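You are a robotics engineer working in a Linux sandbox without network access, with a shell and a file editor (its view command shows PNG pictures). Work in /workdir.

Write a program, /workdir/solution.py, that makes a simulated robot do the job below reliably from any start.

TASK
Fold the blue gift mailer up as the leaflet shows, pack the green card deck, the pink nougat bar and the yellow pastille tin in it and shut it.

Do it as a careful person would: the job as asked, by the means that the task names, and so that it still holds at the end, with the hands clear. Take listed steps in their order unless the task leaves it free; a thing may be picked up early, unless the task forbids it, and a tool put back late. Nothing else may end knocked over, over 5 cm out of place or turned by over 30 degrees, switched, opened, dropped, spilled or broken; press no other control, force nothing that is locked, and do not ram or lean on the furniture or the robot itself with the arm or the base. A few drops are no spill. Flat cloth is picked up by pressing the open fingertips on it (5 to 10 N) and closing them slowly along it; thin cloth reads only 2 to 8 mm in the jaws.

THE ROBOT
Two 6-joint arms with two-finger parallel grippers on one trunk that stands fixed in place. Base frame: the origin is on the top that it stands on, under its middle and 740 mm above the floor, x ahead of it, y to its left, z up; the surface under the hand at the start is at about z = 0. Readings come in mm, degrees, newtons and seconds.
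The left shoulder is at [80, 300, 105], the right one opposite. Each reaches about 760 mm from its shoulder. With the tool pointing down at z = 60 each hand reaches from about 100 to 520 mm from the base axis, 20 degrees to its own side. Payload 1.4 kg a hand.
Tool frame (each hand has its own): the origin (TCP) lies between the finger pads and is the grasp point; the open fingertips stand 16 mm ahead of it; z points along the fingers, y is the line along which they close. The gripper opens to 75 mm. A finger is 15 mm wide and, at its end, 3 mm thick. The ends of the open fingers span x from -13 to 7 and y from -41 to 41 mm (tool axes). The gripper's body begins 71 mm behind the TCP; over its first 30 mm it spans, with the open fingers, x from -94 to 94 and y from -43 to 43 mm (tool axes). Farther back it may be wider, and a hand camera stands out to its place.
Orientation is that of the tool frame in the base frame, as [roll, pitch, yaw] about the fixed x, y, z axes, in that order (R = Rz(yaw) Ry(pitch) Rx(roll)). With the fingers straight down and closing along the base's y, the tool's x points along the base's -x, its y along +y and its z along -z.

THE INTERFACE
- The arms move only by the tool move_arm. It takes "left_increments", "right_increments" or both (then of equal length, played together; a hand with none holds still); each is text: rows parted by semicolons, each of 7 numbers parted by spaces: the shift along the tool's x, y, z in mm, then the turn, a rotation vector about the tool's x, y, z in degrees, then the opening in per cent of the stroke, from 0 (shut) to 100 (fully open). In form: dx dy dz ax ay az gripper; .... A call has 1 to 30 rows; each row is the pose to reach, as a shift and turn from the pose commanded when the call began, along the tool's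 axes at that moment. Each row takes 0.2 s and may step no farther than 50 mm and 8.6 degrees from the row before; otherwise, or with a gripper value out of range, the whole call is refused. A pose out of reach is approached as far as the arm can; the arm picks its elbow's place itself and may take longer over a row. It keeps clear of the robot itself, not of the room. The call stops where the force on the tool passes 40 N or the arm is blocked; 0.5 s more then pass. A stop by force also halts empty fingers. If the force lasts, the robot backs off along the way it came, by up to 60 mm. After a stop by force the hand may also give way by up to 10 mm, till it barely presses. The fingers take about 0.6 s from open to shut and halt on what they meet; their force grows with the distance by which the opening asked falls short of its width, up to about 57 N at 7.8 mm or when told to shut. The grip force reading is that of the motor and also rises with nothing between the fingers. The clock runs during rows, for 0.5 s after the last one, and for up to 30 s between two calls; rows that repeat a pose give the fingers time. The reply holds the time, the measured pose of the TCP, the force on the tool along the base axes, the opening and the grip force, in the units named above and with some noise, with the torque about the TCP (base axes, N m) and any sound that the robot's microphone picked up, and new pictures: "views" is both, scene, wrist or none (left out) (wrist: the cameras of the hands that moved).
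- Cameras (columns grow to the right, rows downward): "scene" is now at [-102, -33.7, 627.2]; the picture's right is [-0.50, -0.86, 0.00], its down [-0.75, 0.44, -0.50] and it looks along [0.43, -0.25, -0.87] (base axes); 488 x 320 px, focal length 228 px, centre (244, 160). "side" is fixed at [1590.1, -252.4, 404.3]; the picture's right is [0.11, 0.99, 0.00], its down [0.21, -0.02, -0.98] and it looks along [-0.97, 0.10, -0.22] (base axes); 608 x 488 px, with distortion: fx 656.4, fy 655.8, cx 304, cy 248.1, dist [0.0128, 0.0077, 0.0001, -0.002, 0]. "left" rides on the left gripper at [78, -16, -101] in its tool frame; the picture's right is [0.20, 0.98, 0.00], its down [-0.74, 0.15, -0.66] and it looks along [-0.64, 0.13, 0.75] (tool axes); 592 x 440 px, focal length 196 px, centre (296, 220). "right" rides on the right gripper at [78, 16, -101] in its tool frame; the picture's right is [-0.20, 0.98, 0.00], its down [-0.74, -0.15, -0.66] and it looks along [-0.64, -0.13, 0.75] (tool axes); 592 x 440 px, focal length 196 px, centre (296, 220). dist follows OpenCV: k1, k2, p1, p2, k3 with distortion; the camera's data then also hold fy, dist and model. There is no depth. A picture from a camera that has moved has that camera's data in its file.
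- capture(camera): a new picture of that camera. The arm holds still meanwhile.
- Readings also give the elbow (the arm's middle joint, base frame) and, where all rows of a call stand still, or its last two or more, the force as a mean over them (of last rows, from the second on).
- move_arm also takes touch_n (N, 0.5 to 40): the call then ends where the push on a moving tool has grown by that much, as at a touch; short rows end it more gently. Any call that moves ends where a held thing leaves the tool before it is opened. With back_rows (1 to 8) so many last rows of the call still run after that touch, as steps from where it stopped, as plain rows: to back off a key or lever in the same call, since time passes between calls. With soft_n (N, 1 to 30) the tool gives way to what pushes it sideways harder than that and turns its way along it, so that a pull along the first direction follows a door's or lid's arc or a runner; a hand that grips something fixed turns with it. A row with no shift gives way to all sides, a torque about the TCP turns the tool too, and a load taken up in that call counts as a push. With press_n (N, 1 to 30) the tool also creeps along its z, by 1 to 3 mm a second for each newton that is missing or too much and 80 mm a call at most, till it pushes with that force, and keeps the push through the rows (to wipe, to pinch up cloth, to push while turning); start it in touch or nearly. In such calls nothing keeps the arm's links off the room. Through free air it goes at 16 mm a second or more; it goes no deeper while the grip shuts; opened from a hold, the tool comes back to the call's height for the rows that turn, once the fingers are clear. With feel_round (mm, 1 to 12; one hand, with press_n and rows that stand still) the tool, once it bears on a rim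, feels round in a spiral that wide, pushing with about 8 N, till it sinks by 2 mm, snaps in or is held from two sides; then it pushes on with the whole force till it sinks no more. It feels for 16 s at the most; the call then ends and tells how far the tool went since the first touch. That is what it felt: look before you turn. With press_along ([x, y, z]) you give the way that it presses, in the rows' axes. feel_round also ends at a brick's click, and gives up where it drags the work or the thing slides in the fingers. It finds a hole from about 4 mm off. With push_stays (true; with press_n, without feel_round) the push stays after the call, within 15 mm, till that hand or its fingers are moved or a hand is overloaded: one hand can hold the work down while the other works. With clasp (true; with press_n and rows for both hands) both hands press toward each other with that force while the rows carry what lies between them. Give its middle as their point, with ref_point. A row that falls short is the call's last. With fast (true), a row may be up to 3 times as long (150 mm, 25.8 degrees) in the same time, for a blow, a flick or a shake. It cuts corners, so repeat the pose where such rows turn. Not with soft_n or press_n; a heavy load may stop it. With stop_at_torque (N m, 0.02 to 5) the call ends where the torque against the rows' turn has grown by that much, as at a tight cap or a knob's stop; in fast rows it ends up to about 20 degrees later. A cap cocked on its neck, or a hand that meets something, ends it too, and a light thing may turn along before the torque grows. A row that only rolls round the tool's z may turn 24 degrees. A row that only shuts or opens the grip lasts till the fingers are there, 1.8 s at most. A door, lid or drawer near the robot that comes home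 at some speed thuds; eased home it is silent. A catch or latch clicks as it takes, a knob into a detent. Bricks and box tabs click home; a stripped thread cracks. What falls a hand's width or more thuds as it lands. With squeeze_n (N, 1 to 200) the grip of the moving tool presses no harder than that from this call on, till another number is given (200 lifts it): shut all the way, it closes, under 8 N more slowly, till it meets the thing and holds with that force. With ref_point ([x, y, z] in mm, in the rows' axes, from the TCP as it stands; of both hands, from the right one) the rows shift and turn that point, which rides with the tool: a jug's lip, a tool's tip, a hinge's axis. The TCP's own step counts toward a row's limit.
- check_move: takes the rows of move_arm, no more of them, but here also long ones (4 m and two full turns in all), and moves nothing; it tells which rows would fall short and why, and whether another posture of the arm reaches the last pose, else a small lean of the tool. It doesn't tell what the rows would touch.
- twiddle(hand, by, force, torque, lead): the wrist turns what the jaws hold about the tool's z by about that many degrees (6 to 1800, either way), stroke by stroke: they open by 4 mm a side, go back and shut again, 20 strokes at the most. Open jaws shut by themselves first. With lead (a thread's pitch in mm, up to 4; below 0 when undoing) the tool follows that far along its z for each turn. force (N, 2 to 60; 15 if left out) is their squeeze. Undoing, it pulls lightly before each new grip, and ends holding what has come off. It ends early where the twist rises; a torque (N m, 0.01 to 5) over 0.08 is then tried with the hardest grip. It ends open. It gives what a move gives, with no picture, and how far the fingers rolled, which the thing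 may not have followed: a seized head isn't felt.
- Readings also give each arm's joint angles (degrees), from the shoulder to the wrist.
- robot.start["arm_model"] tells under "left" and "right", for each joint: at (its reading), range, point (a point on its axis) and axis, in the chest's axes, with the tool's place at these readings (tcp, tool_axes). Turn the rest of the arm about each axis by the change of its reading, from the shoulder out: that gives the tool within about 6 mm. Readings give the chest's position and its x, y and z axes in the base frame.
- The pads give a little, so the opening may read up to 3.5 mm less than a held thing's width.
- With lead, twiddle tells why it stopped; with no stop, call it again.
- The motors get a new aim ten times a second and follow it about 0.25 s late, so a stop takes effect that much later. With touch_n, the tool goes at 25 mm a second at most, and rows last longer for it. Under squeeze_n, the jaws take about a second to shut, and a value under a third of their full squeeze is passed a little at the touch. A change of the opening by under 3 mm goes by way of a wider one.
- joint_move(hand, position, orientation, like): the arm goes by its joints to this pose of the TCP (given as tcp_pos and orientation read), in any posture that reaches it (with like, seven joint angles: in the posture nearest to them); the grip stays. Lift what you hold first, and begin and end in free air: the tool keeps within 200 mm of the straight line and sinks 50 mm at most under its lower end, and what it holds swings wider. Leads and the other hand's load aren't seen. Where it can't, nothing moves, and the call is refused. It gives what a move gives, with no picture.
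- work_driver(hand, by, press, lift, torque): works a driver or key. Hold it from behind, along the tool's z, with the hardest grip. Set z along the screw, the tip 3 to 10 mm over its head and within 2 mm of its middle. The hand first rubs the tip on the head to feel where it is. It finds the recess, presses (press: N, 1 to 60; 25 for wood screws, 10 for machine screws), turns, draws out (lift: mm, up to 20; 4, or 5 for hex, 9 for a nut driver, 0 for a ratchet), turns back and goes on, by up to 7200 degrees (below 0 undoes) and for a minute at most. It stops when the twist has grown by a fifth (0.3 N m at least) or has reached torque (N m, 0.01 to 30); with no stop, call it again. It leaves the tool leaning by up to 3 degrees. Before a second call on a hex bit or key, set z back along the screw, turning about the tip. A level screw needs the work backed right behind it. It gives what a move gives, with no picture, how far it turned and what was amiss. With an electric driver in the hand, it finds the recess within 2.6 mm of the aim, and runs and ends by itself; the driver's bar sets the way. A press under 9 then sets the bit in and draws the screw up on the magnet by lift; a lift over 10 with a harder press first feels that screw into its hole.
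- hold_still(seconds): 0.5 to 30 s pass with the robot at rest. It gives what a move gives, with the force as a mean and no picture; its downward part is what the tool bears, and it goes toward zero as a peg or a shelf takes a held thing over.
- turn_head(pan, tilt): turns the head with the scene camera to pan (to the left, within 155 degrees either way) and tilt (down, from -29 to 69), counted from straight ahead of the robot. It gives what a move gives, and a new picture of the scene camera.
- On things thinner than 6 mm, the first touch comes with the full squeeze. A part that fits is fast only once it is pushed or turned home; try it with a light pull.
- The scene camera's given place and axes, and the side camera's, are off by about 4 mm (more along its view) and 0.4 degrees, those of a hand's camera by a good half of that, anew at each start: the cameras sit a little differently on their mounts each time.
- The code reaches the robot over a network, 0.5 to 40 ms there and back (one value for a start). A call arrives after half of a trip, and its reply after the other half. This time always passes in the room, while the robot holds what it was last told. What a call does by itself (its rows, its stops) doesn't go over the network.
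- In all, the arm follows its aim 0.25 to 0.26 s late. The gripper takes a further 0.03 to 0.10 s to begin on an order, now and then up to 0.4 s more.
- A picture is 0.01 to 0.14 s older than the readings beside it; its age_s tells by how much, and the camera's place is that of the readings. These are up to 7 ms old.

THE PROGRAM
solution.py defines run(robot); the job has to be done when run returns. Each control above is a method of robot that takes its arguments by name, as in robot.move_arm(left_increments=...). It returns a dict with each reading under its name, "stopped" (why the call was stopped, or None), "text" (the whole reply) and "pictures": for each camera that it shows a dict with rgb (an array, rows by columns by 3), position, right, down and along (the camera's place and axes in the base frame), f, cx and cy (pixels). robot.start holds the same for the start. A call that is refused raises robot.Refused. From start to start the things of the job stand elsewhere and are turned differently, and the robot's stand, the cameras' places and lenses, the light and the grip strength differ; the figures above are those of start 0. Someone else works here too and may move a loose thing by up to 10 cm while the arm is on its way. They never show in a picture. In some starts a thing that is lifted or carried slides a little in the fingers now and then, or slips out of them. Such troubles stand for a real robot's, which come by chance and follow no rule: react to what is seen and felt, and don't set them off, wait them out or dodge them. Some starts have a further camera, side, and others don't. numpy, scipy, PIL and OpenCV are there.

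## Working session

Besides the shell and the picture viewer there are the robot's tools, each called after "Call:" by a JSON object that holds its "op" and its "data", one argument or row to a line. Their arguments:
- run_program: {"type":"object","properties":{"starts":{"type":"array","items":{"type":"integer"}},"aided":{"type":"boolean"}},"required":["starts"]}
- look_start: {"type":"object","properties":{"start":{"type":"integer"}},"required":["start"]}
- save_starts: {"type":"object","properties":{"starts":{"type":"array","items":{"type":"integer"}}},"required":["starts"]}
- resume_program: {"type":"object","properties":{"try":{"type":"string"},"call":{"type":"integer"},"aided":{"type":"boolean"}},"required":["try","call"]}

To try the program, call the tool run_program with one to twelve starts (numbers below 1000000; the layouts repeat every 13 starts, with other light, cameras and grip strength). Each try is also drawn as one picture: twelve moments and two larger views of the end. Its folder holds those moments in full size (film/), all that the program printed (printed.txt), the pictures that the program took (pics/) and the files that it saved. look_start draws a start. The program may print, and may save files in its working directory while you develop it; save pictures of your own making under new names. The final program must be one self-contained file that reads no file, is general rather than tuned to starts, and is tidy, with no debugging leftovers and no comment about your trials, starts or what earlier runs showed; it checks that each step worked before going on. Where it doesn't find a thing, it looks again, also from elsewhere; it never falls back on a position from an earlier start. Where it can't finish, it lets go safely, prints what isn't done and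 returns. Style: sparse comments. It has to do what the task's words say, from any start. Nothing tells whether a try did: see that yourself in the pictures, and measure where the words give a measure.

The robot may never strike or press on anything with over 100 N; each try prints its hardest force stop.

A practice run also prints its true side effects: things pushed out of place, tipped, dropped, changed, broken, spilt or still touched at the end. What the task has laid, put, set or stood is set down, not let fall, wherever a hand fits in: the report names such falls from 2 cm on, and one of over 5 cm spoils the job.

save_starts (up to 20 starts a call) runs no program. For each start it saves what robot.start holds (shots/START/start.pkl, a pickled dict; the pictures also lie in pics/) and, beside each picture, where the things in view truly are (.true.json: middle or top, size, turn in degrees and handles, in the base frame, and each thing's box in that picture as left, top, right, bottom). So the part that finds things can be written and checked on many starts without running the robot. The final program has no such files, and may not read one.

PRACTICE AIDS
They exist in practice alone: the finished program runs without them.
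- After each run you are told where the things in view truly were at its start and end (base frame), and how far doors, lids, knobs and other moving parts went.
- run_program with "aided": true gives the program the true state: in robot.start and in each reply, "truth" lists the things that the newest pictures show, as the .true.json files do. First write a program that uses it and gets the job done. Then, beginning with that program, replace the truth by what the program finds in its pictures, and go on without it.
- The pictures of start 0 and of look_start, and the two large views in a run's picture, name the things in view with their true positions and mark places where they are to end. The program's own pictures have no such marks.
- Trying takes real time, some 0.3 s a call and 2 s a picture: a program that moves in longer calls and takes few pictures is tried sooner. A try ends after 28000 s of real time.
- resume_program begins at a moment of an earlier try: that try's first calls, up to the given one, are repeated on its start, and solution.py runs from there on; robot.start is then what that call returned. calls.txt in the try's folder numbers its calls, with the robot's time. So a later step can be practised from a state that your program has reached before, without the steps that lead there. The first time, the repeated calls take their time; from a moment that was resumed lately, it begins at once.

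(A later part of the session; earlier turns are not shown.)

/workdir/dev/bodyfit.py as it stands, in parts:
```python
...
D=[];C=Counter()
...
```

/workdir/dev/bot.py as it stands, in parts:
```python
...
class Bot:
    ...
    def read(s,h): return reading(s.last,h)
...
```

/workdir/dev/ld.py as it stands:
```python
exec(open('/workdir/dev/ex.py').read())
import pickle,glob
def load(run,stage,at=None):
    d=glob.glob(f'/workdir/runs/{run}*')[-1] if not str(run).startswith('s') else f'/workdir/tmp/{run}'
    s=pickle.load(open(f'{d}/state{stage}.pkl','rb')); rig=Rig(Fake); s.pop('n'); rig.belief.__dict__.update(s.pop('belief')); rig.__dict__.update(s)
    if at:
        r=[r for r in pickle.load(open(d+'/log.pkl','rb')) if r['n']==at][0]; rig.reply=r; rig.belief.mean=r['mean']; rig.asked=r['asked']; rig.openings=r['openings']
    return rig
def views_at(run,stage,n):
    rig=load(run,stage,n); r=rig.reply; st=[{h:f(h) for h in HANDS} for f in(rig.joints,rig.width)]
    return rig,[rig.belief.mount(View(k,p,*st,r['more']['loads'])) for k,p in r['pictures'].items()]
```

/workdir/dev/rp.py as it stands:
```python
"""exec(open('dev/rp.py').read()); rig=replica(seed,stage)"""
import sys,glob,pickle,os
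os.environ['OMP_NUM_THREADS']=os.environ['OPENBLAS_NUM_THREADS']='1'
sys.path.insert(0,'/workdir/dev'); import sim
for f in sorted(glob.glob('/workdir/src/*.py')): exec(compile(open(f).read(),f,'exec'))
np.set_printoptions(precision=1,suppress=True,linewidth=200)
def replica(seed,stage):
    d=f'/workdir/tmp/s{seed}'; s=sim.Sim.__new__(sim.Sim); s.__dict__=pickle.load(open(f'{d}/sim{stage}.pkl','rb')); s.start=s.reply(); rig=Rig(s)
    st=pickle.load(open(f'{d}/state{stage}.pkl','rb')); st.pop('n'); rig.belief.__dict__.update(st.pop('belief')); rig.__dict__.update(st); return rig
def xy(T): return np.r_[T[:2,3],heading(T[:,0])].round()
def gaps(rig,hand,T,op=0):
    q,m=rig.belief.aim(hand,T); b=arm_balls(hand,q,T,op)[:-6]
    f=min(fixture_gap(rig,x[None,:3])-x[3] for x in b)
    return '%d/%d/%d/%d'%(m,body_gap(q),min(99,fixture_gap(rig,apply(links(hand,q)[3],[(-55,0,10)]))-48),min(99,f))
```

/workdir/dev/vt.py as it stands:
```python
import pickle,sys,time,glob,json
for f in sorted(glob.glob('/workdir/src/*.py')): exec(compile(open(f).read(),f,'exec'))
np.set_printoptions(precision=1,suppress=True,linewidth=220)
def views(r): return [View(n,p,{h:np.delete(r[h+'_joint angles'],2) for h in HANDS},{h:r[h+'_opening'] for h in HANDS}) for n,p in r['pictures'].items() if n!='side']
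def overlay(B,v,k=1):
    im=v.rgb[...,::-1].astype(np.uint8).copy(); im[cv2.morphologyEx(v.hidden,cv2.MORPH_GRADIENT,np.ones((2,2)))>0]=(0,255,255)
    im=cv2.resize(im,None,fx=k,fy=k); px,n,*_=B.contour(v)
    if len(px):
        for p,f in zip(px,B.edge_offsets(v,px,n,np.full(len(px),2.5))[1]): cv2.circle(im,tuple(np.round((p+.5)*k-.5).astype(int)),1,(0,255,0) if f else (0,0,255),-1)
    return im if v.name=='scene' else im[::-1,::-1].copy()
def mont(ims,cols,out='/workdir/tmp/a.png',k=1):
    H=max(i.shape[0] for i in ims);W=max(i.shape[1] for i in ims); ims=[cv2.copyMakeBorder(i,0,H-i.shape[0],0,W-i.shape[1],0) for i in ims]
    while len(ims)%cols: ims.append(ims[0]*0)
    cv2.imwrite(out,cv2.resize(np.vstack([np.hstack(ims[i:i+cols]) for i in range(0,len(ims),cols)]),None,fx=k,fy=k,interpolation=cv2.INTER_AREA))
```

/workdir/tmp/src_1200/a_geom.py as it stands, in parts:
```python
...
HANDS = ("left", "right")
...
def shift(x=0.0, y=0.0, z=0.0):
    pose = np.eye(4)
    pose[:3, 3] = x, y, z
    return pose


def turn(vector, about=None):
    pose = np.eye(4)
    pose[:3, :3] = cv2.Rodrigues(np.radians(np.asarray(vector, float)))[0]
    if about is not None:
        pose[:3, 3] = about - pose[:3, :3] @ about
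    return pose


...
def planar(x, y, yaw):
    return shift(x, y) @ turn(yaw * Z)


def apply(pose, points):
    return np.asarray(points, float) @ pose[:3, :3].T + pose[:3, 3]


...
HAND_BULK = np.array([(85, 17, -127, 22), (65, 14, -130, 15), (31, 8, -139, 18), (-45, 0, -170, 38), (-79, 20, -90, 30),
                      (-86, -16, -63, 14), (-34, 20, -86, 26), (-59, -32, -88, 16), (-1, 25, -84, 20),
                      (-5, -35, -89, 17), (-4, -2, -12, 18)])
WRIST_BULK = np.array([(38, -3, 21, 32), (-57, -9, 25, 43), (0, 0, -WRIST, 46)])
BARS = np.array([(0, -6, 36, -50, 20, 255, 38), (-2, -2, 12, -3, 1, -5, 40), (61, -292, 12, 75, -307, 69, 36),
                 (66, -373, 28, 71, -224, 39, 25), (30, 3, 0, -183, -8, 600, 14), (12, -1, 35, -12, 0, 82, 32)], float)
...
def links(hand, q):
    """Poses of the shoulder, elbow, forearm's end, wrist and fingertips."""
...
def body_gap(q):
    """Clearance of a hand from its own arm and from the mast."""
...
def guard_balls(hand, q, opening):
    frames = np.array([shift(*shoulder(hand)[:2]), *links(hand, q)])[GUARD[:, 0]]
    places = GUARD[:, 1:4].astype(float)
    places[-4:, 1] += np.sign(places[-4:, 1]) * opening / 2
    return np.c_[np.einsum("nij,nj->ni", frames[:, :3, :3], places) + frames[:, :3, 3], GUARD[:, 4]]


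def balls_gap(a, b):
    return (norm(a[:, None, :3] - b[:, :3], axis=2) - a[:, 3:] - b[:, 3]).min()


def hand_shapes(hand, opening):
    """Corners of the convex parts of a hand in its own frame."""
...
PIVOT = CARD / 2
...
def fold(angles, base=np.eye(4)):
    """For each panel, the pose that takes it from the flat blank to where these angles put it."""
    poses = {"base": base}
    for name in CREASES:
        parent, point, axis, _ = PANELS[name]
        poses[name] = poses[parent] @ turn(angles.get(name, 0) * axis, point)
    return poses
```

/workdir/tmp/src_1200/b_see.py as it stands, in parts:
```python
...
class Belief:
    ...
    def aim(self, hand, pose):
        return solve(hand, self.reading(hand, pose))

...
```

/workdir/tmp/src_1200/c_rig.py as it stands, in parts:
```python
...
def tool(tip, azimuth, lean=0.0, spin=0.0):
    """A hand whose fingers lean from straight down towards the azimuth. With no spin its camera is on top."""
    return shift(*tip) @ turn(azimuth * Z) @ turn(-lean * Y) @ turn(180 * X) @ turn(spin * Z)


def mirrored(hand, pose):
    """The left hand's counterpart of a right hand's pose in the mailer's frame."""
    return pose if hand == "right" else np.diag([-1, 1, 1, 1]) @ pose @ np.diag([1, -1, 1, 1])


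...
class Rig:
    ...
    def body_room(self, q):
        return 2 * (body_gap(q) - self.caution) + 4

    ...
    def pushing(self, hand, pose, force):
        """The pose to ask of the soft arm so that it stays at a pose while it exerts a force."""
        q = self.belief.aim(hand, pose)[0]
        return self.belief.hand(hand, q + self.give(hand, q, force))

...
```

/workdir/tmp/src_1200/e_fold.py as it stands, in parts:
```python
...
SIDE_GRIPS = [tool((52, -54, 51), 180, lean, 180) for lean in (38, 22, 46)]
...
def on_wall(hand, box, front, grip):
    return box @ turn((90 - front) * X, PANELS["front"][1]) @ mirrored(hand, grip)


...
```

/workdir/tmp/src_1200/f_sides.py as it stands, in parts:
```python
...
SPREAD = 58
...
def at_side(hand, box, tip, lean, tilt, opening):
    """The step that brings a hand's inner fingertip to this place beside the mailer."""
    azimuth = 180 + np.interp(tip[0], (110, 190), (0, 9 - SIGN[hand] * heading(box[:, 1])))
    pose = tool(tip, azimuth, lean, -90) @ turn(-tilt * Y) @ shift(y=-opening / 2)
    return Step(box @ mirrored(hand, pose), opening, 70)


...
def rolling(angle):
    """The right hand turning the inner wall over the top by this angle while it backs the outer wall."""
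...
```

```bash
cd /workdir && sed -n 1,262p src/b_see.py
```

```text
# ---------------------------------------------------------------- pictures

def outline_samples():
    points, normals, owners = [], [], []
    for index, (_, _, _, outline) in enumerate(PANELS.values()):
        for a, b in zip(outline, np.roll(outline, -1, 0)):
            length = norm(b - a)
            for along in np.linspace(2.5, length - 2.5, int(length / 5)):
                points.append(a + (b - a) * along / length)
                normals.append(np.cross(b - a, Z) / length)
                owners.append(index)
    return np.array(points), np.array(normals), np.array(owners)


def hangs_on(panel, crease):
    return panel is not None and (panel == crease or hangs_on(PANELS[panel][0], crease))


SAMPLES, NORMALS, OWNERS = outline_samples()
CARRIES = np.array([[hangs_on(panel, crease) for crease in CREASES] for panel in PANELS])


def twist(values):
    return shift(*values[:3]) @ turn(values[3:6])


def sample(image, pixels, outside=0.0):
    return ndimage.map_coordinates(image, [pixels[..., 1], pixels[..., 0]], order=1, cval=outside, output=float)


class View:
    """A picture with the state of the arms when it was taken."""

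    def __init__(self, name, picture, joints, openings, loads=()):
        self.name, self.joints, self.openings, self.loads = name, joints, openings, dict(loads)
        self.rgb = np.asarray(picture["rgb"], np.float32)
        self.focal, self.centre = picture["f"], np.array([picture["cx"], picture["cy"]]) - 0.5
        self.given = shift(*picture["position"])
        axes = np.column_stack([picture["right"], picture["down"], picture["along"]])
        self.given[:3, :3] = Rotation.from_matrix(axes).as_matrix()
        self.pose = self.given
        self.hidden = self.colour = self.tint = self.blue = self.cuts = None

    def balance(self, grey):
        self.colour = cv2.GaussianBlur(self.rgb, (0, 0), 0.7) * (grey.mean() / grey).astype(np.float32)
        red, _, blue = cv2.split(self.colour)
        self.tint = blue - red
        self.blue = np.clip((self.tint / (blue + red + 20) - 0.13) / 0.12, 0, 1)
        lines = cv2.morphologyEx(self.blue, cv2.MORPH_BLACKHAT, np.ones((9, 9)))
        self.cuts = cv2.GaussianBlur(lines * (1 - self.hidden), (0, 0), 2.5)

    def colours_at(self, points, image):
        """Colours of these points, and which of them are in sight."""
        pixels = self.project(points)
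        return np.stack([sample(plane, pixels) for plane in cv2.split(image)], -1), sample(self.hidden, pixels, 1) == 0

    def project(self, points):
        local = (points - self.pose[:3, 3]) @ self.pose[:3, :3]
        return self.centre + self.focal * local[..., :2] / np.maximum(local[..., 2:], 1)

    def cover(self, shapes):
        """Mask of the pixels that these convex shapes take up."""
        mask = np.zeros(self.rgb.shape[:2], np.uint8)
        for corners in shapes:
            depth = (corners - self.pose[:3, 3]) @ self.pose[:3, 2] - 15
            if depth.min() < 0:
                i, j = np.nonzero(np.outer(depth > 0, depth < 0))
                cuts = corners[i] + (corners[j] - corners[i]) * (depth[i] / (depth[i] - depth[j]))[:, None]
                corners = np.vstack([corners[depth > 0], cuts])
            if len(corners):
                hull = cv2.convexHull(np.round(16 * self.project(corners)).astype(np.int32))
                cv2.fillConvexPoly(mask, hull, 1, shift=4)
        return mask

    def card(self, poses):
        return self.cover([apply(poses[name], PANELS[name][3]) for name in PANELS])

    def edge_on(self, poses):
        """Mask round the panels that show their cut edge rather than a face."""
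        shapes = []
        for name, (_, _, _, outline) in PANELS.items():
            sight = apply(inv(poses[name]), self.pose[:3, 3]) - outline.mean(0)
            if abs(sight[2]) < 0.14 * norm(sight) and "top" not in name:
                shapes.append(apply(poses[name], np.vstack([outline - 4 * Z, outline + 4 * Z])))
        return self.cover(shapes)


ARM_SPREAD = np.r_[1, 1.2, 1.2, 2, 2, 2, [0.4] * 6, [0.4] * 3, 10, 6, 6, 0.4, 0.4, 0.1,
                   2, 2, 2, 1, 1, 1, 2, 2, 2, 0.2, 0.2, 0.2]
HEAD_SPREAD = np.r_[3, 3, 6, 0.4, 0.4, 0.4]
VIEW_SPREAD = np.r_[0.7, 0.7, 0.7, 0.15, 0.15, 0.15]
PART = {"left": slice(0, 33), "right": slice(33, 66), "scene": slice(66, 72)}
PLACE, ANGLES = slice(72, 75), slice(75, 91)


class Belief:
    """Kalman estimate of the errors of arms and cameras, the mailer's place and its crease angles."""

    def __init__(self):
        spread = np.r_[ARM_SPREAD, ARM_SPREAD, HEAD_SPREAD, 10, 10, 3, [0.1] * len(CREASES)]
        self.mean, self.cov = np.zeros(len(spread)), np.diag(spread ** 2)
        self.greys = {name: [] for name in PART}

    @property
    def box(self):
        return planar(*self.mean[PLACE])

    @property
    def angles(self):
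        return dict(zip(CREASES, self.mean[ANGLES]))

    def panels(self, changes=None):
        return fold({**self.angles, **(changes or {})}, self.box)

    def assume(self, index, value, spread):
        self.mean[index] = value
        self.cov[index], self.cov[:, index] = 0, 0
        self.cov[index, index] = spread ** 2

    def expect(self, crease, angle, spread):
        self.assume(ANGLES.start + CREASES.index(crease), angle, spread)

    def expect_box(self, pose, spread):
        for i, value in enumerate((*pose[:2, 3], heading(pose[:, 0]))):
            self.assume(PLACE.start + i, value, spread if i < 2 else spread / 2.5)

    def hand(self, hand, q, errors=None):
        """Where a hand truly is when its joints read q."""
        e = self.mean[PART[hand]] if errors is None else errors
        fore = sin(q[1] + q[2] - 14)
        load = np.r_[0, e[12:15] * [sin(q[1]) + 0.6 * fore, fore, sin(q[1:4].sum())], 0, 0]
        tip = links(hand, q + e[:6] + e[6:12] * np.radians(q - [50, 0, 120, 40, 90, 0]) + load)[4]
        return shift(*e[15:18]) @ turn(e[18:21], shoulder(hand)) @ tip @ twist(e[21:27])

    def reading(self, hand, pose):
        """The pose that a hand reads when it truly is at this one."""
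        asked = pose
        for _ in range(3):
            q, _ = solve(hand, asked)
            asked = links(hand, q)[4] @ inv(self.hand(hand, q)) @ pose
        return asked

    def aim(self, hand, pose):
        return solve(hand, self.reading(hand, pose))

    def camera(self, view, errors):
        if view.name == "scene":
            return view.given @ twist(errors)
        q = view.joints[view.name]
        return self.hand(view.name, q, errors) @ inv(links(view.name, q)[4]) @ view.given @ twist(errors[27:])

    def camera_slopes(self, view):
        errors = self.mean[PART[view.name]]
        back = inv(self.camera(view, errors))
        moves = [back @ self.camera(view, errors + step) for step in 0.01 * np.eye(len(errors))]
        return np.array([[*m[:3, 3], *np.degrees([m[2, 1], m[0, 2], m[1, 0]])] for m in moves]).T / 0.01

    def mount(self, view):
        """Gives a view its corrected pose and the mask of what the robot hides."""
        view.pose = self.camera(view, self.mean[PART[view.name]])
        shapes = []
        for hand in HANDS:
            q = view.joints[hand]
            tip = self.hand(hand, q)
            parts = hand_shapes(hand, view.openings[hand])
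            shapes += [apply(tip, part) for part in (parts[:-2] if hand == view.name else parts)]
            if hand in view.loads:
                shapes.append(apply(tip, cuboid((-0.7, 0.5), (-0.55, 0.55), (-1.5, 1.5)) * ITEMS[view.loads[hand]]))
            shapes += [part + self.mean[PART[hand]][15:18] for part in arm_shapes(hand, q)]
        shapes.append(cuboid((-50, 45), (-45, 45), (0, 15)))
        margin = 3 if view.name == "scene" else 11
        view.hidden = cv2.dilate(view.cover(shapes), np.ones((margin, margin), np.uint8))
        colours, seen = view.colours_at(GRID[40:120:2, 70:230:2], view.rgb)
        seen &= (colours.min(-1) > 70) & (colours.max(-1) < np.minimum(1.3 * colours.min(-1), 253))
        if seen.sum() > 100:
            self.greys[view.name].append(np.median(colours[seen] / colours[seen].mean(1, keepdims=True), 0))
        view.balance(np.median(self.greys[view.name] or [np.ones(3)], 0))
        return view

    def contour(self, view):
        """Pixels on the mailer's silhouette, their normals, and their slopes by camera and mailer."""
        poses = self.panels()
        stack = np.array(list(poses.values()))[OWNERS]
        up, points = stack[:, :3, 2], np.einsum("nij,nj->ni", stack[:, :3, :3], SAMPLES) + stack[:, :3, 3]
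        facing = np.sign(((view.pose[:3, 3] - points) * up).sum(1))[:, None]
        points = points + PIVOT * facing * up
        pixels = view.project(points)
        along = view.project(points + np.cross(up, np.einsum("nij,nj->ni", stack[:, :3, :3], NORMALS))) - pixels
        weight = np.clip(norm(along, axis=1), 0, 1)
        normals = facing * along[:, ::-1] * [-1, 1] / (norm(along, axis=1)[:, None] + 1e-9)
        local, card = apply(inv(view.pose), points), view.card(poses)
        gap = (1.5 + 2 * view.focal / np.maximum(local[:, 2:], 30)) * normals
        blind = view.hidden | view.edge_on(poses)
        keep = ((local[:, 2] > 30) & (sample(blind, pixels, 1) == 0) & (sample(card, pixels - gap) > 0.5)
                & (sample(card, pixels + gap, 1) < 0.5) & (sample(card, pixels + 2 * gap, 1) < 0.5))
        points, local, normals = points[keep], local[keep], normals[keep]
        slope = view.focal / local[:, 2:] * np.c_[normals, -(normals * local[:, :2]).sum(1) / local[:, 2]]
        by_camera = -np.c_[slope, np.radians(np.cross(local, slope))]
        slope = slope @ view.pose[:3, :3].T
        hinges = [(self.box[:3, 3], Z)]
        hinges += [(apply(poses[c], PANELS[c][1]), poses[c][:3, :3] @ PANELS[c][2]) for c in CREASES]
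        by_turns = np.radians([np.cross(points - point, slope) @ axis for point, axis in hinges]).T
        by_turns[:, 1:] *= CARRIES[OWNERS[keep]]
        return pixels[keep], normals, weight[keep], by_camera, np.c_[slope[:, :2], by_turns]

    @staticmethod
    def edge_offsets(view, pixels, normals, reach):
        """How far along each normal the blue ends in the picture, and where that was found."""
        offsets = np.arange(-np.ceil(reach.max()) - 5, np.ceil(reach.max()) + 5.1, 0.5)
        lines = pixels[:, None] + normals[:, None] * offsets[:, None]
        blue = ndimage.uniform_filter1d(sample(view.blue, lines), 5, axis=1)
        blind = ndimage.maximum_filter1d(sample(view.hidden, lines, 1), 9, axis=1) > 0
        drop = (np.roll(blue, 4, 1) - np.roll(blue, -4, 1)) * ~blind * (abs(offsets) <= reach[:, None])
        rows, best = np.arange(len(pixels)), (drop - 0.25 * abs(offsets) / reach[:, None]).argmax(1)
        fall = -np.gradient(sample(view.tint, lines), axis=1) * (abs(offsets - offsets[best, None]) <= 2.5)
        fall = np.maximum(fall - 0.5 * fall.max(1, keepdims=True), 0)
        found = (drop[rows, best] > 0.6) & (fall.sum(1) > 0)
        return (fall * offsets).sum(1) / (fall.sum(1) + 1e-9), found

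    def fit(self, views):
        """Takes in the mailer's edges in these views. Returns the share of them that matched."""
        size = len(self.mean)
        prior = np.diag(np.r_[np.zeros(size), np.tile(VIEW_SPREAD, len(views)) ** 2])
        prior[:size, :size] = self.cov
        start = np.r_[self.mean, np.zeros(6 * len(views))]
        state, stiffness = start.copy(), inv(prior)
        chains = [self.camera_slopes(view) for view in views]
        for scale in (2.5, 2.5, 1.7, 1.1, 0.7, 0.4, 0.2, 0.1, 0):
            matrix, pull, matched, total = stiffness.copy(), stiffness @ (start - state), 0, 1e-9
            for k, (view, chain) in enumerate(zip(views, chains)):
                own = slice(size + 6 * k, size + 6 * k + 6)
                view.pose = self.camera(view, self.mean[PART[view.name]]) @ twist(state[own])
                pixels, normals, weight, by_camera, by_mailer = self.contour(view)
                if not len(pixels):
                    continue
                slopes = np.zeros((len(pixels), len(state)))
                slopes[:, PART[view.name]], slopes[:, own] = by_camera @ chain, by_camera
                slopes[:, PLACE.start:size] = by_mailer
                reach = 2.5 + scale * np.minimum(np.sqrt((slopes @ prior * slopes).sum(1)), 16)
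                miss, found = self.edge_offsets(view, pixels, normals, reach)
                matched, total = matched + weight @ found, total + weight.sum()
                weight = weight * found / (1 + (4 * miss / reach) ** 2) / (0.5 + reach / 4) ** 2
                matrix += slopes.T @ (weight[:, None] * slopes)
                pull += slopes.T @ (weight * miss)
            state += np.linalg.solve(matrix, pull)
            self.mean = state[:size].copy()
        self.cov = inv(matrix)[:size, :size]
        return matched / total

    def learn(self, hand, measure, spread):
        """Takes in that measure(errors of this arm) should be zero."""
        errors = self.mean[PART[hand]]
        miss = np.atleast_1d(measure(errors))
        slopes = np.zeros((len(miss), len(self.mean)))
        slopes[:, PART[hand]] = np.array([measure(errors + d) - miss for d in 0.01 * np.eye(len(errors))]).T / 0.01
        gain = self.cov @ slopes.T @ inv(slopes @ self.cov @ slopes.T + spread ** 2 * np.eye(len(miss)))
        self.mean, self.cov = self.mean - gain @ miss, self.cov - gain @ slopes @ self.cov


CELL = 5.0
```

```bash
cd /workdir && cat dev/ex.py | head -20; cat dev/sub.py; cat > tmp/q4.py <<'E'
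exec(open('/workdir/dev/ld.py').read())
def oe(kind,back=93,tilt=0,ear=91):
    spot = apply(fold({"back": back, "right back ear": ear})["right back ear"], (111, 124.5, PIVOT))
    if kind=='old': return turn(-tilt * X, spot) @ tool(spot, 180, 66, 180) @ turn(16 * X) @ shift(-5, SPREAD / 2 + 1.5, 11)
    return turn(-tilt * X, spot) @ tool(spot, 164, kind) @ shift(12, -SPREAD / 2 - 1.5, 11)
rig=load('083_start57',6)
for kind in ('old',55,45):
  for yaw in (-75,-85,-95):
    print(kind,yaw)
    for x in (220,250,280):
        row=[]
        for y in (-10,28,70,110,150):
            box=planar(x,y,yaw); T=rig.pushing('left',box@mirrored('left',oe(kind)),-13*Z-2*box[:3,1]); q,m=rig.belief.aim('left',T)
            row.append('%4d/%4d'%(2*m,rig.body_room(q)))
        print('   ',x,*row)
E
python tmp/q4.py
```

```text
exec(open('/workdir/dev/vt.py').read())
class Fake: start={**{h+'_joint angles':np.insert(REST,2,0) for h in HANDS},**{h+'_opening':0 for h in HANDS}}
def mkrig(leaf=None):
    r=Rig(Fake)
    r.belief.hand=lambda h,q,e=None: links(h,q)[4]; r.belief.aim=solve
    if leaf:
        import pickle; P,h=pickle.load(open('/workdir/dev/leaf4.pkl','rb')); r.fixtures.append((shift(leaf[0]-290,leaf[1]-4)@P,h))
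    return r
def chart(title,f,xs=range(180,301,40),ys=range(-140,201,20)):
    print(title); print('   ',*['%3d'%(y/10) for y in ys])
    for x in xs: print(x,*['%3s'%(lambda e:'.' if e<3 else int(min(e,99)))(f(x,y)) for y in ys])
from scipy.spatial import ConvexHull
np.set_printoptions(precision=1,suppress=True,linewidth=200)
DENSE={n:(lambda e:np.vstack([e.mean(0)+(e-e.mean(0))*f for f in (1,.85,.7,.55,.4,.25,.1)]))(SAMPLES[OWNERS==k]) for k,n in enumerate(PANELS)}
_H={}
def hands_gap(a,b): return (norm(apply(a,BULK[:,:3])[:,None]-apply(b,BULK[:,:3]),axis=2)-BULK[:,3]-BULK[:,3:]).min()
def gaps(hand,pose,angles,opening=0,lim=10):
    """pose in box frame"""
    if (hand,opening) not in _H: _H[hand,opening]=[ConvexHull(s).equations for s in hand_shapes(hand,opening)]
    P=fold(angles,inv(pose)); o={}
def sub(f,a,b,n=1):
    import glob
    f=glob.glob('/workdir/src/%s*.py'%f)[0] if len(f)==1 else f
    s=open(f).read(); assert a in s,(f,a); open(f,'w').write(s.replace(a,b) if n==0 else s.replace(a,b,n))
def redef(f,name,text):
    import glob,re
    f=glob.glob('/workdir/src/%s*.py'%f)[0]
    s=open(f).read(); m=re.search(r'^def %s\(.*?(?=^\S|\Z)'%name,s,re.S|re.M); assert m,name
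    tail=m[0][len(m[0].rstrip()):]
    open(f,'w').write(s[:m.start()]+(text.strip('\n')+tail if text else '')+s[m.end():])
old -75
    220   12/ -22    7/ -35    7/ -56   13/ -80   30/ -52
    250   17/  23   11/  10   10/  -4   15/ -27   29/ -21
    280   23/  73   17/  58   16/  50   19/  30   31/  29
old -85
    220   16/  24   12/  17   15/ -10   26/ -24   31/   6
    250   23/  77   19/  65   21/  45   30/  30   48/  46
    280   31/ 114   28/ 100   29/ 103   38/  88   54/  96
old -95
    220   25/  90   24/  79   30/  46   45/  43   -1/  63
    250   35/ 128   34/ 123   39/ 103   53/  96   14/ 108
    280   46/ 170   45/ 166   50/ 162   62/ 151   26/ 156
55 -75
    220 -123/  -7 -107/ -59  -71/-107   -1/-124   25/ -73
    250 -111/  14  -95/ -14  -64/ -54  -13/ -67   28/ -36
    280 -102/  45  -86/  27  -59/   4  -20/  -6   28/  13
55 -85
    220  -90/  19  -67/ -20  -24/ -52   25/ -43   40/   0
    250  -80/  54  -59/  34  -22/   9   26/  12   46/  44
    280  -73/  95  -53/  90  -21/  70   18/  72   54/  95
55 -95
    220  -56/  78  -29/  42   16/  25   44/  40   54/  71
    250  -48/ 123  -22/ 101   16/  86   54/  95   61/ 118
    280  -41/ 172  -18/ 160   15/ 147   52/ 151   66/ 167
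45 -75
    220 -122/  15 -105/ -42  -73/ -84  -17/ -81   31/ -49
    250 -109/  53  -92/   2  -62/ -34  -20/ -39   29/ -13
    280  -99/  97  -82/  53  -56/  21  -22/  14   17/  32
45 -85
    220  -86/  42  -65/  -1  -28/ -27   20/ -18   44/  11
    250  -76/  89  -55/  51  -23/  28   15/  32   51/  55
    280  -67/ 139  -48/ 106  -20/  86   11/  87   45/ 105
45 -95
    220  -52/  93  -28/  59    8/  44   48/  52   53/  76
    250  -43/ 145  -21/ 116   10/ 101   44/ 105   60/ 123
    280  -36/ 198  -15/ 172   11/ 157   41/ 159   65/ 171
```

```bash
cd /workdir && diff tmp/src_1030/f_sides.py src/f_sides.py; sed -n 1,40p dev/x_arms2.py | cut -c1-200; ls runs/080_start39 runs/07[0-9]*/probe* 2>/dev/null | grep -i 'pkl\|probe'; ls tmp/*.py | tr '\n' ' '
```

```text
116c116
<     return turn(-tilt * X, spot) @ tool(spot, 180, 66, 180) @ turn(16 * X) @ shift(-5, SPREAD / 2 + 1.5, 11)
---
>     return turn(-tilt * X, spot) @ tool(spot, 164, 55) @ shift(12, -SPREAD / 2 - 1.5, 11)
227c227
<         rig.go(other, Step(lifted, speed=40), Step(lifted @ shift(-30, 0, -40)))
---
>         rig.go(other, Step(lifted, speed=40), Step(lifted @ shift(z=-50)))


def probe_arms(rig):
    import pickle
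    rng, D = np.random.default_rng(1), []
    def bulk(h, q):
        P = links(h, q)[4]
        return np.vstack([guard_balls(h, q), arm_balls(h, q, P, 0)[::1], [[*(shoulder(h) * [1, 1, 0] + p), 50] for p in ((0, -100, 10), (0, 0, 10), (0, 100, 10), (0, 0, 100))]])
    try:
        start = np.array([35., -5, 90, 85, 90, 0]); rig.go("right", Step(start, 0, 200)); rig.anchor("right")
        for ql in [REST, REST, [21, 22, 109, 55, 61, -5], [19, 36, 80, 46, 89, 1], [-10, 30, 90, 50, 90, 0], [30, -40, 160, 10, 60, -20], [45, 10, 120, 45, 90, 0], [-45, 10, 100, 60, 90, 0]]:
            ql = np.array(ql, float); rig.go("left", Step(REST, 0, 200), Step(ql - [0, 6, 4, 0, 0, 0], 0, 200)); ql = rig.asked["left"]; n = 0; B = bulk("left", ql)
            gap = lambda T: balls_gap(B, bulk("right", solve("right", T)[0]))
            for _ in range(9000):
                target = B[rng.integers(-18, -1), :3]
                P = tool([*(target[:2] + rng.uniform((-40, -330), (220, -100))), rng.uniform(10, 160)], rng.normal(80, 50), rng.uniform(0, 45) ** 2 / 45, rng.uniform(0, 360))
                q, m = solve("right", P)
                if m < 3 or body_gap("right", q) < 10 or min(gap(blend(links("right", start)[4], P, s)) for s in (.5, .75, 1)) < 40: continue
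                u = (target - P[:3, 3]) * [1, 1, 0]; u /= norm(u)
                d = next((d for d in range(0, 250, 8) if gap(shift(*d * u) @ P) < 45), None)
                if d is None: continue
                sol = [solve("right", shift(*(d + 3.5 * i) * u) @ P) for i in range(29)]
                if min(m for _, m in sol) < 2 or min(body_gap("right", q) for q, _ in sol) < 8: continue
                qs = [q] + [q for q, _ in sol]
                r = rig.robot.check_move(right_increments=rig.increments("right", [(q, 0) for q in qs]))
                D.append((rig.joints("left"), qs, r["text"])); n += 1
                if n >= 70: break
    finally:
        pickle.dump(D, open("probe.pkl", "wb"))
STAGES = [Stage("probe", probe_arms)]
log.pkl
probe.pkl
state1.pkl
tmp/c1.py tmp/c2.py tmp/e.py tmp/lay.py tmp/m1.py tmp/m2.py tmp/m3.py tmp/q.py tmp/q1.py tmp/q2.py tmp/q3.py tmp/q4.py tmp/s.py tmp/t.py tmp/t1.py tmp/t2.py tmp/t3.py tmp/t4.py tmp/t5.py tmp/t6.py tmp/t7.py tmp/t8.py tmp/t9.py tmp/x_w.py 
```

```bash
cd /workdir && cat src/g_shut.py
```

```text
# ---------------------------------------------------------------- packing

PACK_PLACE = np.array([270.0, 0, -90])


def packing(grasp, level):
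    """The hand's pose in the mailer's frame when it lays an item down at this level."""
    heel_room = 75 * max(0, grasp[2, 0]) * np.sign(grasp[0, 0])
    return shift(heel_room, 3, level) @ grasp


def move_to_packing(rig, enough=24):
    """Sets the mailer between the hands unless they reach its lid easily enough."""
    belief = rig.belief
    rooms = {hand: rig.room(hand, 60, rig.fixtures, REST, floor=-30) for hand in HANDS}
    poses = [*[on_wing(belief.angles, angle, WING_GRIP) for angle in (0, 50, WING_BEND)],
             on_wing(belief.angles, 0, OVER_WING), packing(GRASPS[1], CARD),
             *[guiding(85, *state)[0] for state in ((0, 30, 138, 15), (0, 90, 138), (LOWERED,), (34, 60, 125, 14))]]

    def carrier(box):
        return rig.best(HANDS, lambda hand: grip_ease(rig, hand, [belief.box, box], LEANING)[0], 20)

    def ease(box):
        return min(carrier(box)[0],
                   *[rig.ease(hand, [box @ mirrored(hand, pose) for pose in poses], rooms[hand]) for hand in HANDS])

    if ease(belief.box) < enough and ease(place := place_near(rig, PACK_PLACE, ease, 30)) > ease(belief.box) + 3:
        hand = carrier(place)[1]
        rig.travel(OTHER[hand], REST)
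        bring(rig, hand, place)
        let_go(rig, hand)


def shows_inside(rig, name, *cameras):
    """Whether much of an item's colour shows within the mailer's walls."""
    def share(view):
        within = view.cover([apply(rig.belief.box, cuboid((-80, 80), (-48, 48), (CARD, 60)))]) > view.hidden
        whole = view.cover([apply(rig.belief.box @ shift(z=20), item_corners(name))])
        return (item_mask(view, name) & within).sum() / (whole.sum() + 200)
    return max(map(share, check(rig, *cameras, moved=3))) > 0.2


def lay_in(rig, name):
    """Lays an item in the mailer on top of those that are there."""
    belief, level = rig.belief, CARD + sum(ITEMS[other][2] for other in rig.packed)
    hand = pick(rig, name)
    grasp = rig.grasps[hand]
    pose = packing(turn(180 * Z * (grasp[0, 0] * SIGN[hand] < 0)) @ grasp, level)
    over = turn(6 * X) @ shift(z=110 - level) @ pose
    rig.travel(hand, belief.box @ over)
    check(rig, "scene", hand, moved=3)
    set_down(rig, hand, belief.box @ pose, belief.box @ over, 8)
    return hand


def pack(rig, name):
    if name in rig.items or not shows_inside(rig, name, "scene"):
        if not shows_inside(rig, name, lay_in(rig, name), "scene"):
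            raise Trouble(f"the {name} is not in the mailer")
    rig.packed.append(name)


# ---------------------------------------------------------------- shutting

# Flaps bent no farther than needed press on the walls from inside, which keeps the lid shut.
WING_BEND, TUCK_BEND = 94, 118
LOWERED = 56
OVER_WING, WING_GRIP, LID_GRIP = (shift(0, 127, PIVOT) @ turn(-90 * X) @ tool((x, 0, z), 180, 63, 180)
                                  for x, z in ((122, 105), (120, 56), (68, 52)))


def spanning(a, b, azimuth, lean):
    """Pose and opening of a hand with its fingertips at two points, leaning as nearly as it can in this way."""
    across = (a - b) / norm(a - b)
    side = np.cross(across, tool(a, azimuth, lean)[:3, 2])
    pose = shift(*(a + b) / 2)
    pose[:3, :3] = np.c_[side / norm(side), across, np.cross(side / norm(side), across)]
    return pose, norm(a - b)


def on_wing(angles, angle, grip):
    return fold({**angles, "right wing": angle})["right wing"] @ grip


def grip_wings(rig, hands, grip):
    """These hands grip their wings. Returns a function that gives a hand's pose for an angle of its wing."""
    belief = rig.belief

    def pose(hand, angle=None, spot=grip):
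        angle = belief.angles[f"{hand} wing"] if angle is None else angle
        return belief.box @ mirrored(hand, on_wing(belief.angles, angle, spot))

    move_to_packing(rig, 4)
    for hand in sorted(HANDS, key=lambda hand: norm((rig.goal(hand) - belief.box)[:2, 3])):
        rig.travel(hand, pose(hand, spot=OVER_WING), 40)
    check(rig, *hands, "scene", moved=2)
    rig.move({hand: [*[Step(pose(hand, spot=spot), speed=80) for spot in (OVER_WING, WING_GRIP, grip)],
                     Step(opening=0, wait=0.6)] for hand in hands}, squeeze_n=40)
    if not all(grips_card(rig, hand) for hand in hands):
        raise Trouble("a hand missed its wing")
    return pose


def on_tuck(angles, angle):
    return against(["tuck"], {**angles, "tuck": angle}, (-25, 281), tool((0, 0, 0), 180, 57, 250))


def fold_tuck(rig):
    """The right hand bends the tuck while the left one grips the lid together with its flat wing."""
    belief = rig.belief

    def pose(angle):
        return belief.box @ on_tuck(belief.angles, angle)

    held = grip_wings(rig, ["left"], LID_GRIP)
    belief.expect("left wing", 0, 2)
    start = belief.angles["tuck"]
    rig.travel("right", shift(*-20 * belief.panels()["tuck"][:3, 2]) @ pose(start), 0)
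    check(rig, "right", moved=1)
    rig.go("right", *[Step(pose(angle), speed=80) for angle in np.linspace(start, TUCK_BEND, 9)], Step(wait=3),
           *[Step(pose(angle)) for angle in (100, 75, 50)], Step(shift(z=25) @ pose(50)))
    rig.go("left", Step(opening=20, wait=0.4), Step(held("left", 0, WING_GRIP)), Step(held("left", 0, OVER_WING), 40))
    belief.expect("lid", belief.angles["lid"], 4)
    gauge(rig, "tuck", (0, 100), "scene", *HANDS)


def fold_wings(rig):
    """Each hand turns its wing while the other one keeps the mailer in place."""
    belief, pose = rig.belief, grip_wings(rig, HANDS, WING_GRIP)
    for hand in HANDS:
        rig.go(hand, *[Step(pose(hand, angle)) for angle in np.linspace(belief.angles[f"{hand} wing"], WING_BEND, 6)],
               Step(wait=3), *[Step(pose(hand, angle)) for angle in (78, 64, 50)])
    rig.move({hand: [Step(opening=30, wait=0.4), Step(pose(hand, 50, OVER_WING))] for hand in HANDS})
    belief.expect("lid", belief.angles["lid"], 3)
    check(rig, *HANDS, "scene", moved=4, spans=[span(f"{hand} wing", 0, 80) for hand in HANDS])


def guiding(back, lid, wing=106, spot=119, off=1):
    """The right hand with one fingertip on a spot of its wing and the other that far behind the lid."""
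    panels = fold({"back": back, "lid": lid, "right wing": wing})
    return spanning(apply(panels["lid"], (60 + 2 * off, 224 - off, -2 - off)),
                    apply(panels["right wing"], (spot, 187, -1)), 158 + lid / 4, 50)


def lower_lid(rig):
    """Both hands hold the wings in while they lower the lid until the side walls keep them.

    The wings are first pushed at their very ends, since more force would slide the light mailer away."""
    belief = rig.belief

    def step(hand, *state):
        pose, opening = guiding(belief.angles["back"], *state)
        return Step(belief.box @ mirrored(hand, pose), min(opening, STROKE), 70)

    def start(hand):
        return step(hand, belief.angles["lid"], min(50, belief.angles[f"{hand} wing"]) - 20, 138, 15)

    move_to_packing(rig, 4)
    for hand in HANDS:
        rig.travel(hand, *start(hand)[:2])
    check(rig, "scene", *HANDS, moved=2)
    lid = belief.angles["lid"]
    states = [*[(lid, wing, 138, 8) for wing in (45, 60, 75, 90, 100)], *zip(np.linspace(lid, LOWERED, 6))]
    rig.move({hand: [start(hand), *[step(hand, *state) for state in states], Step(wait=3)] for hand in HANDS})
    ends = {hand: step(hand, LOWERED - 22, 60, 125, 14) for hand in HANDS}
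    rig.move({hand: [step(hand, LOWERED, 80), end, Step(shift(z=30) @ end.goal)] for hand, end in ends.items()})
    for hand in HANDS:
        belief.expect(f"{hand} wing", 88, 1)
    belief.expect("back", 91, 1)
    gauge(rig, "lid", (0, 60), "scene", *HANDS)


def cornering(angles, lid, tuck):
    """The right hand with a fingertip on either side of the crease between lid and tuck."""
    panels = fold({**angles, "lid": lid, "tuck": tuck})
    return apply(panels["lid"], (8, 193, 0)), apply(panels["tuck"], (8, 271, 0))


def lid_span(wings=(88,)):
    """The ways in which the lid may stand once its flaps are folded."""
    return [{"left wing": left, "right wing": right, "tuck": np.interp(lid, (60, 72), (65, 90)), "lid": lid}
            for left, right, lid in itertools.product(wings, wings, range(0, 93, 4)) if lid < 40 or left == right == 88]


def view_profile(rig, guesses):
    """Measures the lid from low down on both sides, where it shows against the room."""
    for hand in HANDS[::-1]:
        room = rig.room(hand, STROKE)
        poses = [rig.belief.box @ mirrored(hand, turn(bearing * Z) @ tool((190, 0, 35), 180, lean, 180))
                 for lean in (30, 10) for bearing in (0, 15, -15, 30)]
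        rig.travel(hand, rig.best(poses, lambda pose: rig.ease(hand, [pose], room))[1], STROKE)
    check(rig, *HANDS, "scene", moved=4, spans=[guesses])


def shut_lid(rig):
    """Pinches the tuck in so that it passes behind the front wall, then pushes the lid home."""
    belief = rig.belief

    def step(rear, front, speed=50):
        pose, opening = spanning(front, rear, 180, 28)
        return Step(belief.box @ pose, opening, speed)

    def pressing(lid):
        rear = cornering(belief.angles, lid, 90)[0]
        return step(rear, rear - [0, 72, 0])

    def start():
        return step(*cornering(belief.angles, belief.angles["lid"], belief.angles["tuck"]))

    rig.travel("left", REST)
    rig.travel("right", start().goal @ shift(z=-45), STROKE)
    check(rig, "scene", "right", moved=1)
    level, lid = 180 - belief.angles["back"], belief.angles["lid"]
    states = [*np.linspace((lid, belief.angles["tuck"]), (level - 46, 124), 5)[1:], (level - 36, 124), (level - 28, 118)]
    rig.go("right", Step(start().goal, speed=60), *[step(*cornering(belief.angles, *state)) for state in states],
           squeeze_n=10)
    rig.go("right", *[pressing(level - gap) for gap in (24, 16, 8, -2)], Step(wait=4))
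    rig.go("right", Step(shift(z=12) @ rig.goal("right"), speed=20), Step(shift(z=70) @ rig.goal("right")))
    view_profile(rig, lid_span())
```

```bash
cd /workdir && cat > dev/bodyfit3.py <<'E'
import os,sys; os.environ['OMP_NUM_THREADS']=os.environ['OPENBLAS_NUM_THREADS']='1'
__name__='x'; exec(open('/workdir/dev/bodyfit.py').read())
from scipy.optimize import least_squares
D+=[('left',3,np.array([64.8,-38.1,150.5,32.5,85.6,-22.7]),True,'',''),('left',3,np.array([64.4,-39.9,148.9,34.7,85.4,-23.]),True,'','')]
n0=len(D)
for d in glob.glob('/workdir/runs/08[3-9]*/log.pkl'):
    last={h:np.zeros(6) for h in HANDS}
    for r in pickle.load(open(d,'rb')):
        for h in HANDS:
            t=[t for k,t in r.items() if 'out of reach' in k and k.startswith(h)]; q=np.delete(r[h+'_joint angles'],2)
            if t and 'body' in t[0] and not r['stopped'] and abs(q-last[h]).max()>1.5 and norm(r[h+'_contact_force'])<8: D+=[(h,r[h+'_opening'],q,True,'','')]*2; last[h]=q
            elif not t and body_gap(q)<40 and abs(q-last[h]).max()>3: D.append((h,r[h+'_opening'],q,False,'','')); last[h]=q
F=np.array([[np.eye(4),*links('right',q)] for h,op,q,*_ in D]); hit=np.array([d[3] for d in D]); op=np.array([d[1] for d in D],float)
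HB=[(5,*b) for b in HAND_BULK[:-1]]+[(4,*b) for b in WRIST_BULK]
FB=[(-3,1,-8,18),(-14,6,-36,22),(-50,10,-62,18)]
BB=[(1 if i<2 else 0,*b) for i,b in enumerate(BARS)]+[(0,38,-222,22,85,-222,22,30)]
hf=[b[0] for b in HB]; bf=[int(b[0]) for b in BB]
x0=np.r_[np.array(HB,float)[:,1:].ravel(),np.ravel(FB),np.array(BB,float)[:,1:].ravel()]; a1=4*len(HB); a2=a1+4*len(FB)
def gaps(x):
    H=x[:a1].reshape(-1,4); G=x[a1:a2].reshape(-1,4); B=x[a2:].reshape(-1,7)
    ap=lambda f,p:np.einsum('nkij,kj->nki',F[:,f,:3,:3],p)+F[:,f][...,:3,3]
    P=np.concatenate([ap(hf,H[:,:3])]+[ap([5]*len(G),G[:,:3]*[1,s,1])+s*op[:,None,None]/2*F[:,5,None,:3,1] for s in(1,-1)],1)[:,:,None]; R=np.r_[H[:,3],G[:,3],G[:,3]]
    a=ap(bf,B[:,:3])[:,None]; b=ap(bf,B[:,3:6])[:,None]
    s=np.clip(((P-a)*(b-a)).sum(-1)/((b-a)**2).sum(-1),0,1)
    return norm(P-a-s[...,None]*(b-a),axis=-1)-R[:,None]-B[:,6]
def res(x,T):
    g=gaps(x).reshape(len(D),-1); m=g.min(1); m=m-T*np.log(np.exp(-(g-m[:,None])/T).sum(1))
    return np.r_[np.where(hit,m*np.where(m>0,1.3,1),np.minimum(m,0)),(x-x0)*.12]
x=x0
for T in(3,.5): x=least_squares(res,x,args=(T,),max_nfev=15,loss='soft_l1',f_scale=5).x
g=gaps(x.round()); m=g.min((1,2)); print(len(D),np.percentile(m[hit],[0,2,10,50,90,98,100]),np.percentile(m[~hit],[0,1,5])); print(m[n0:][hit[n0:]][::2].round())
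X_=x.round().astype(int); print(X_[:a1].reshape(-1,4).tolist(),X_[a1:a2].reshape(-1,4).tolist(),np.bincount(g.min(2).argmin(1)[hit])); print(X_[a2:].reshape(-1,7).tolist(),np.bincount(g.min(1).argmin(1)[hit]))
for i in np.nonzero(hit&(m>6))[0]: print(D[i][:3],m[i].round(),np.unravel_index(g[i].argmin(),g[i].shape))
E
time python dev/bodyfit3.py 2>&1 | cut -c1-600
```

```text
1376 [-18.5  -5.3  -3.   -0.4   2.4   4.8   7.2] [-13.4  -2.8  -0.4]
[ 0.  1.  0. -5. -0.  2.  0. -0. -1. -1. -4.  1. -1.  0. -2. -1.  2. -1. -0. -4.  1.  2.  3.  4.]
[[85, 18, -127, 22], [63, 13, -129, 15], [30, 11, -145, 19], [-48, 1, -182, 43], [-80, 20, -90, 29], [-93, -17, -70, 11], [-34, 13, -88, 33], [-58, -39, -81, 8], [-3, 23, -84, 22], [-6, -33, -90, 18], [54, -15, 19, 21], [-57, -8, 23, 42], [0, 0, -74, 46]] [[5, -9, 14, 4], [4, -18, -26, 0], [-40, -17, -28, 0]] [210   3   4   2  27  10  14  11  46  44   3  10   0  36  33  12  27   4   1]
[[3, -7, 42, -42, 29, 255, 33], [-1, -4, 32, -1, 2, -5, 39], [59, -295, 11, 86, -306, 45, 24], [93, -400, 42, 89, -215, 53, 2], [32, 5, 5, -184, -13, 599, 12], [7, 8, 18, -11, 1, 71, 34], [51, -146, 28, 115, -201, 24, 7]] [ 46 252   7  14  79  38  61]
('right', np.int64(34), array([ 75.8, -37.1, 131.6,  83.9,  91.5, -17.7])) 6.0 (np.int64(0), np.int64(0))
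('right', np.int64(75), array([ 24.5, -41.3, 132. ,  85.6,  75.6, -36.8])) 7.0 (np.int64(13), np.int64(1))
('right', np.int64(0), array([110.1, -17.5, 138.3,  74. , 104.3, -29. ])) 6.0 (np.int64(16), np.int64(3))
real	0m25.275s
user	0m24.817s
sys	0m0.378s
```

```bash
cd /workdir && sed -n '1,/^F=np/p' dev/bodyfit3.py > tmp/q5.py && cat >> tmp/q5.py <<'E'
rng=np.random.default_rng(0)
def dist(q,o):
    T=links('right',q)[4]; out=[]
    for s in hand_shapes('right',o):
        p=apply(T,np.vstack([s,rng.dirichlet(np.full(len(s),.05),200)@s])); d=norm(np.maximum(abs(p-[60,-300,10])-[36,100,10],0),axis=1); out.append((d.min(),p[d.argmin()]))
    i=np.argmin([o[0] for o in out]); return i,round(out[i][0]),out[i][1].round()
for d in D[n0:][::2]:
    if d[3]: print(d[2].round(),*dist(d[2],d[1]))
print('free near'); 
R=[(dist(d[2],d[1]),d) for d in D if not d[3]]
for r,d in sorted(R,key=lambda x:x[0][1])[:14]: print(d[2].round(),*r)
print('probe hits')
R=[(dist(d[2],d[1]),d) for d in D[:n0] if d[3]]
for r,d in sorted(R,key=lambda x:x[0][1])[:14]: print(d[2].round(),*r,round(body_gap(d[2])))
E
python tmp/q5.py
```

```text
[ 93. -21. 147.  55.  93. -78.] 0 23 [  98. -177.   23.]
[117. -19. 146.  52.  96. -60.] 0 28 [  44. -174.   31.]
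[121. -22. 148.  51.  99. -60.] 0 28 [  24. -173.   25.]
[103. -19. 144.  55.  86. -68.] 0 26 [  53. -175.   28.]
[ 97. -17. 144.  57.  90. -72.] 0 24 [  86. -178.   30.]
[ 91. -17. 136.  65.  89. -64.] 0 31 [  90. -175.   38.]
[ 97. -17. 144.  57.  90. -72.] 0 24 [  80. -178.   30.]
[ 98. -22. 147.  55.  92. -74.] 0 22 [  88. -178.   23.]
[104. -21. 148.  53. 103. -65.] 0 27 [  99. -176.   32.]
[105. -22. 148.  54. 103. -68.] 0 28 [ 104. -173.   24.]
[109. -18. 144.  54.  89. -65.] 0 30 [  50. -170.   24.]
[ 98. -20. 135.  67.  90. -59.] 0 37 [  69. -181.   51.]
[ 66. -19. 138.  66.  89. -42.] 0 22 [ 110. -201.   38.]
[ 70. -20. 139.  67.  89. -43.] 0 17 [ 102. -205.   36.]
[110. -20. 145.  54.  91. -64.] 0 27 [  51. -175.   30.]
[111. -22. 146.  54.  92. -64.] 0 28 [  53. -173.   25.]
[118. -20. 146.  54. 100. -55.] 0 26 [  49. -178.   33.]
[108. -21. 145.  55.  90. -67.] 0 28 [  51. -173.   29.]
[117. -22. 147.  53. 100. -58.] 0 26 [  59. -175.   28.]
[105. -20. 145.  54.  87. -67.] 0 27 [  54. -174.   27.]
[ 90. -21. 137.  64.  88. -56.] 0 35 [  84. -172.   42.]
[105. -26. 148.  52.  90. -67.] 0 30 [  59. -171.   29.]
[106. -28. 148.  53.  90. -69.] 0 29 [  62. -176.   36.]
[  96.  -37.  161.   36.  135. -118.] 1 34 [ 115. -199.   49.]
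free near
[-67.   9. 139.  69.  93.  44.] 2 0 [  89. -350.    8.]
[ 62. -22. 145.  58.  86.  22.] 2 0 [  95. -204.   11.]
[ 63. -38. 154.  49.  95.  61.] 2 3 [  99. -202.   21.]
[ -45.    5.  141.   78.   47. -117.] 6 3 [  93. -403.   20.]
[-53.  -7. 145.  61.  76.   9.] 2 8 [ 104. -349.   22.]
[  7. -42. 155.  64.  47. -78.] 0 10 [ 105. -199.   23.]
[-20.  -6. 144.  69.  97.  36.] 2 10 [ 106. -309.   15.]
[ 62. -47. 164.  14.  86. -21.] 6 15 [ 111. -237.   25.]
[-64.   4. 142.  68.  77.  57.] 3 16 [  99. -402.   35.]
[-76.   3. 140.  69.  82.  50.] 2 16 [ 102. -398.   34.]
[-72. -21. 140.  82.  99.  84.] 0 16 [ 108. -401.   31.]
[-26. -16. 150.  61.  73.  26.] 2 17 [ 113. -288.   21.]
[-51.  -2. 150.  72.  58.  48.] 3 20 [  95. -340.   40.]
[ 27. -18. 151.  56.  59.  15.] 2 20 [  91. -185.   33.]
probe hits
[ 49. -37. 160.  20.  42. -33.] 6 0 [  96. -227.   20.] -5
[ -9.  -3. 147.  72.  91.  77.] 2 0 [  92. -273.   13.] -7
[ 52. -38. 150.  61.  90.  60.] 2 0 [  93. -202.   17.] -5
[ 23. -39. 165.  19.  55. -18.] 6 0 [  87. -253.   15.] -15
[ 13.  -3. 144.  75.  62. -83.] 0 1 [  97. -250.   12.] -7
[-57.  -6. 139.  74.  82. -83.] 0 1 [  84. -376.   21.] -8
[ 83. -49. 152.  59.  89. -42.] 0 2 [  88. -198.   21.] -8
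[ 49. -49. 163.  24.  92. -13.] 6 3 [  95. -258.   23.] -13
[ 45. -47. 151.  63.  91.  68.] 2 3 [  98. -222.   22.] -9
[ 84. -49. 151.  62.  88. -53.] 0 4 [  80. -215.   24.] -7
[-29.  -7. 150.  64.  78.  52.] 2 4 [ 100. -261.   14.] -7
[ 47. -40. 151.  59.  82. -47.] 0 5 [ 101. -232.   21.] -7
[-45. -10. 141.  76.  78. -63.] 2 5 [ 101. -360.   19.] -7
[ 32.  20. 138.  70.  87. -31.] 0 6 [ 102. -291.    8.] -6
```

```bash
cd /workdir && cat > tmp/q6.py <<'E'
exec(open('/workdir/dev/rp.py').read())
from scipy.spatial import cKDTree
rng=np.random.default_rng(0)
def pts(h,T,o): return np.vstack([apply(T,np.vstack([s,rng.dirichlet(np.full(len(s),.08),500)@s])) for s in hand_shapes(h,o)])
for d in sorted(glob.glob('/workdir/runs/08[13]*/log.pkl')):
    out=[]
    for r in pickle.load(open(d,'rb')):
        T={h:links(h,r['asked'][h])[4] for h in HANDS}
        if norm((T['left']-T['right'])[:3,3])>260: continue
        g=cKDTree(pts('left',T['left'],r['left_opening'])).query(pts('right',T['right'],r['right_opening']),distance_upper_bound=50)[0].min()
        if g<42: out.append('%d:%.0f/%.0f%s'%(r['n'],g,balls_gap(*[guard_balls(h,r['asked'][h],r[h+'_opening']) for h in HANDS]),'!'*any('out of reach' in k for k in r)))
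    print(d[-15:-8],*out[:14])
for lean,g in zip((38,22,46),SIDE_GRIPS):
    H=on_wall('left',np.eye(4),84,g); A=cKDTree(pts('left',H,3))
    print(lean,[round(A.query(pts('right',s.goal,s.opening))[0].min()) for s in [at_side('right',np.eye(4)@turn(0*Z),*rolling(a)) for a in range(60,181,15)]])
E
python tmp/q6.py; grep -h "other arm" runs/0*/out.txt | wc -l; grep -c "other arm" runs/0[5-8]*/out.txt | grep -v ':0'
```

```text
start39
start41
start42 155:28/42 156:27/42
start49 150:36/54 151:36/54 176:42/53
start52 91:39/37 151:38/43 152:38/43 177:36/52 178:36/52
start53 234:10/23 235:10/23 245:29/12 246:27/12
start54
start55
start57 89:32/50 149:42/42 150:41/42 174:38/53 175:37/53
start58 215:34/51 216:34/51 242:18/41 243:18/41
start59 210:39/55 211:38/55
start60 156:33/36 157:32/36 181:27/44 182:27/44 192:40/41 193:41/41
start61
start62
start63 114:42/41 182:37/42 183:38/42 197:29/20 198:28/20 212:39/57 213:39/57 227:26/12 228:26/12 286:34/29 287:40/9! 288:41/9! 289:38/9! 290:40/9!
start64 165:36/54 166:36/54 191:37/54 192:37/54
38 [83, 70, 58, 55, 62, 63, 66, 74, 80]
22 [51, 39, 27, 24, 29, 32, 36, 44, 49]
46 [98, 86, 74, 70, 77, 80, 80, 89, 95]
93
runs/079_start39/out.txt:8
runs/079_start41/out.txt:18
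runs/079_start49/out.txt:12
runs/083_start63/out.txt:6
```

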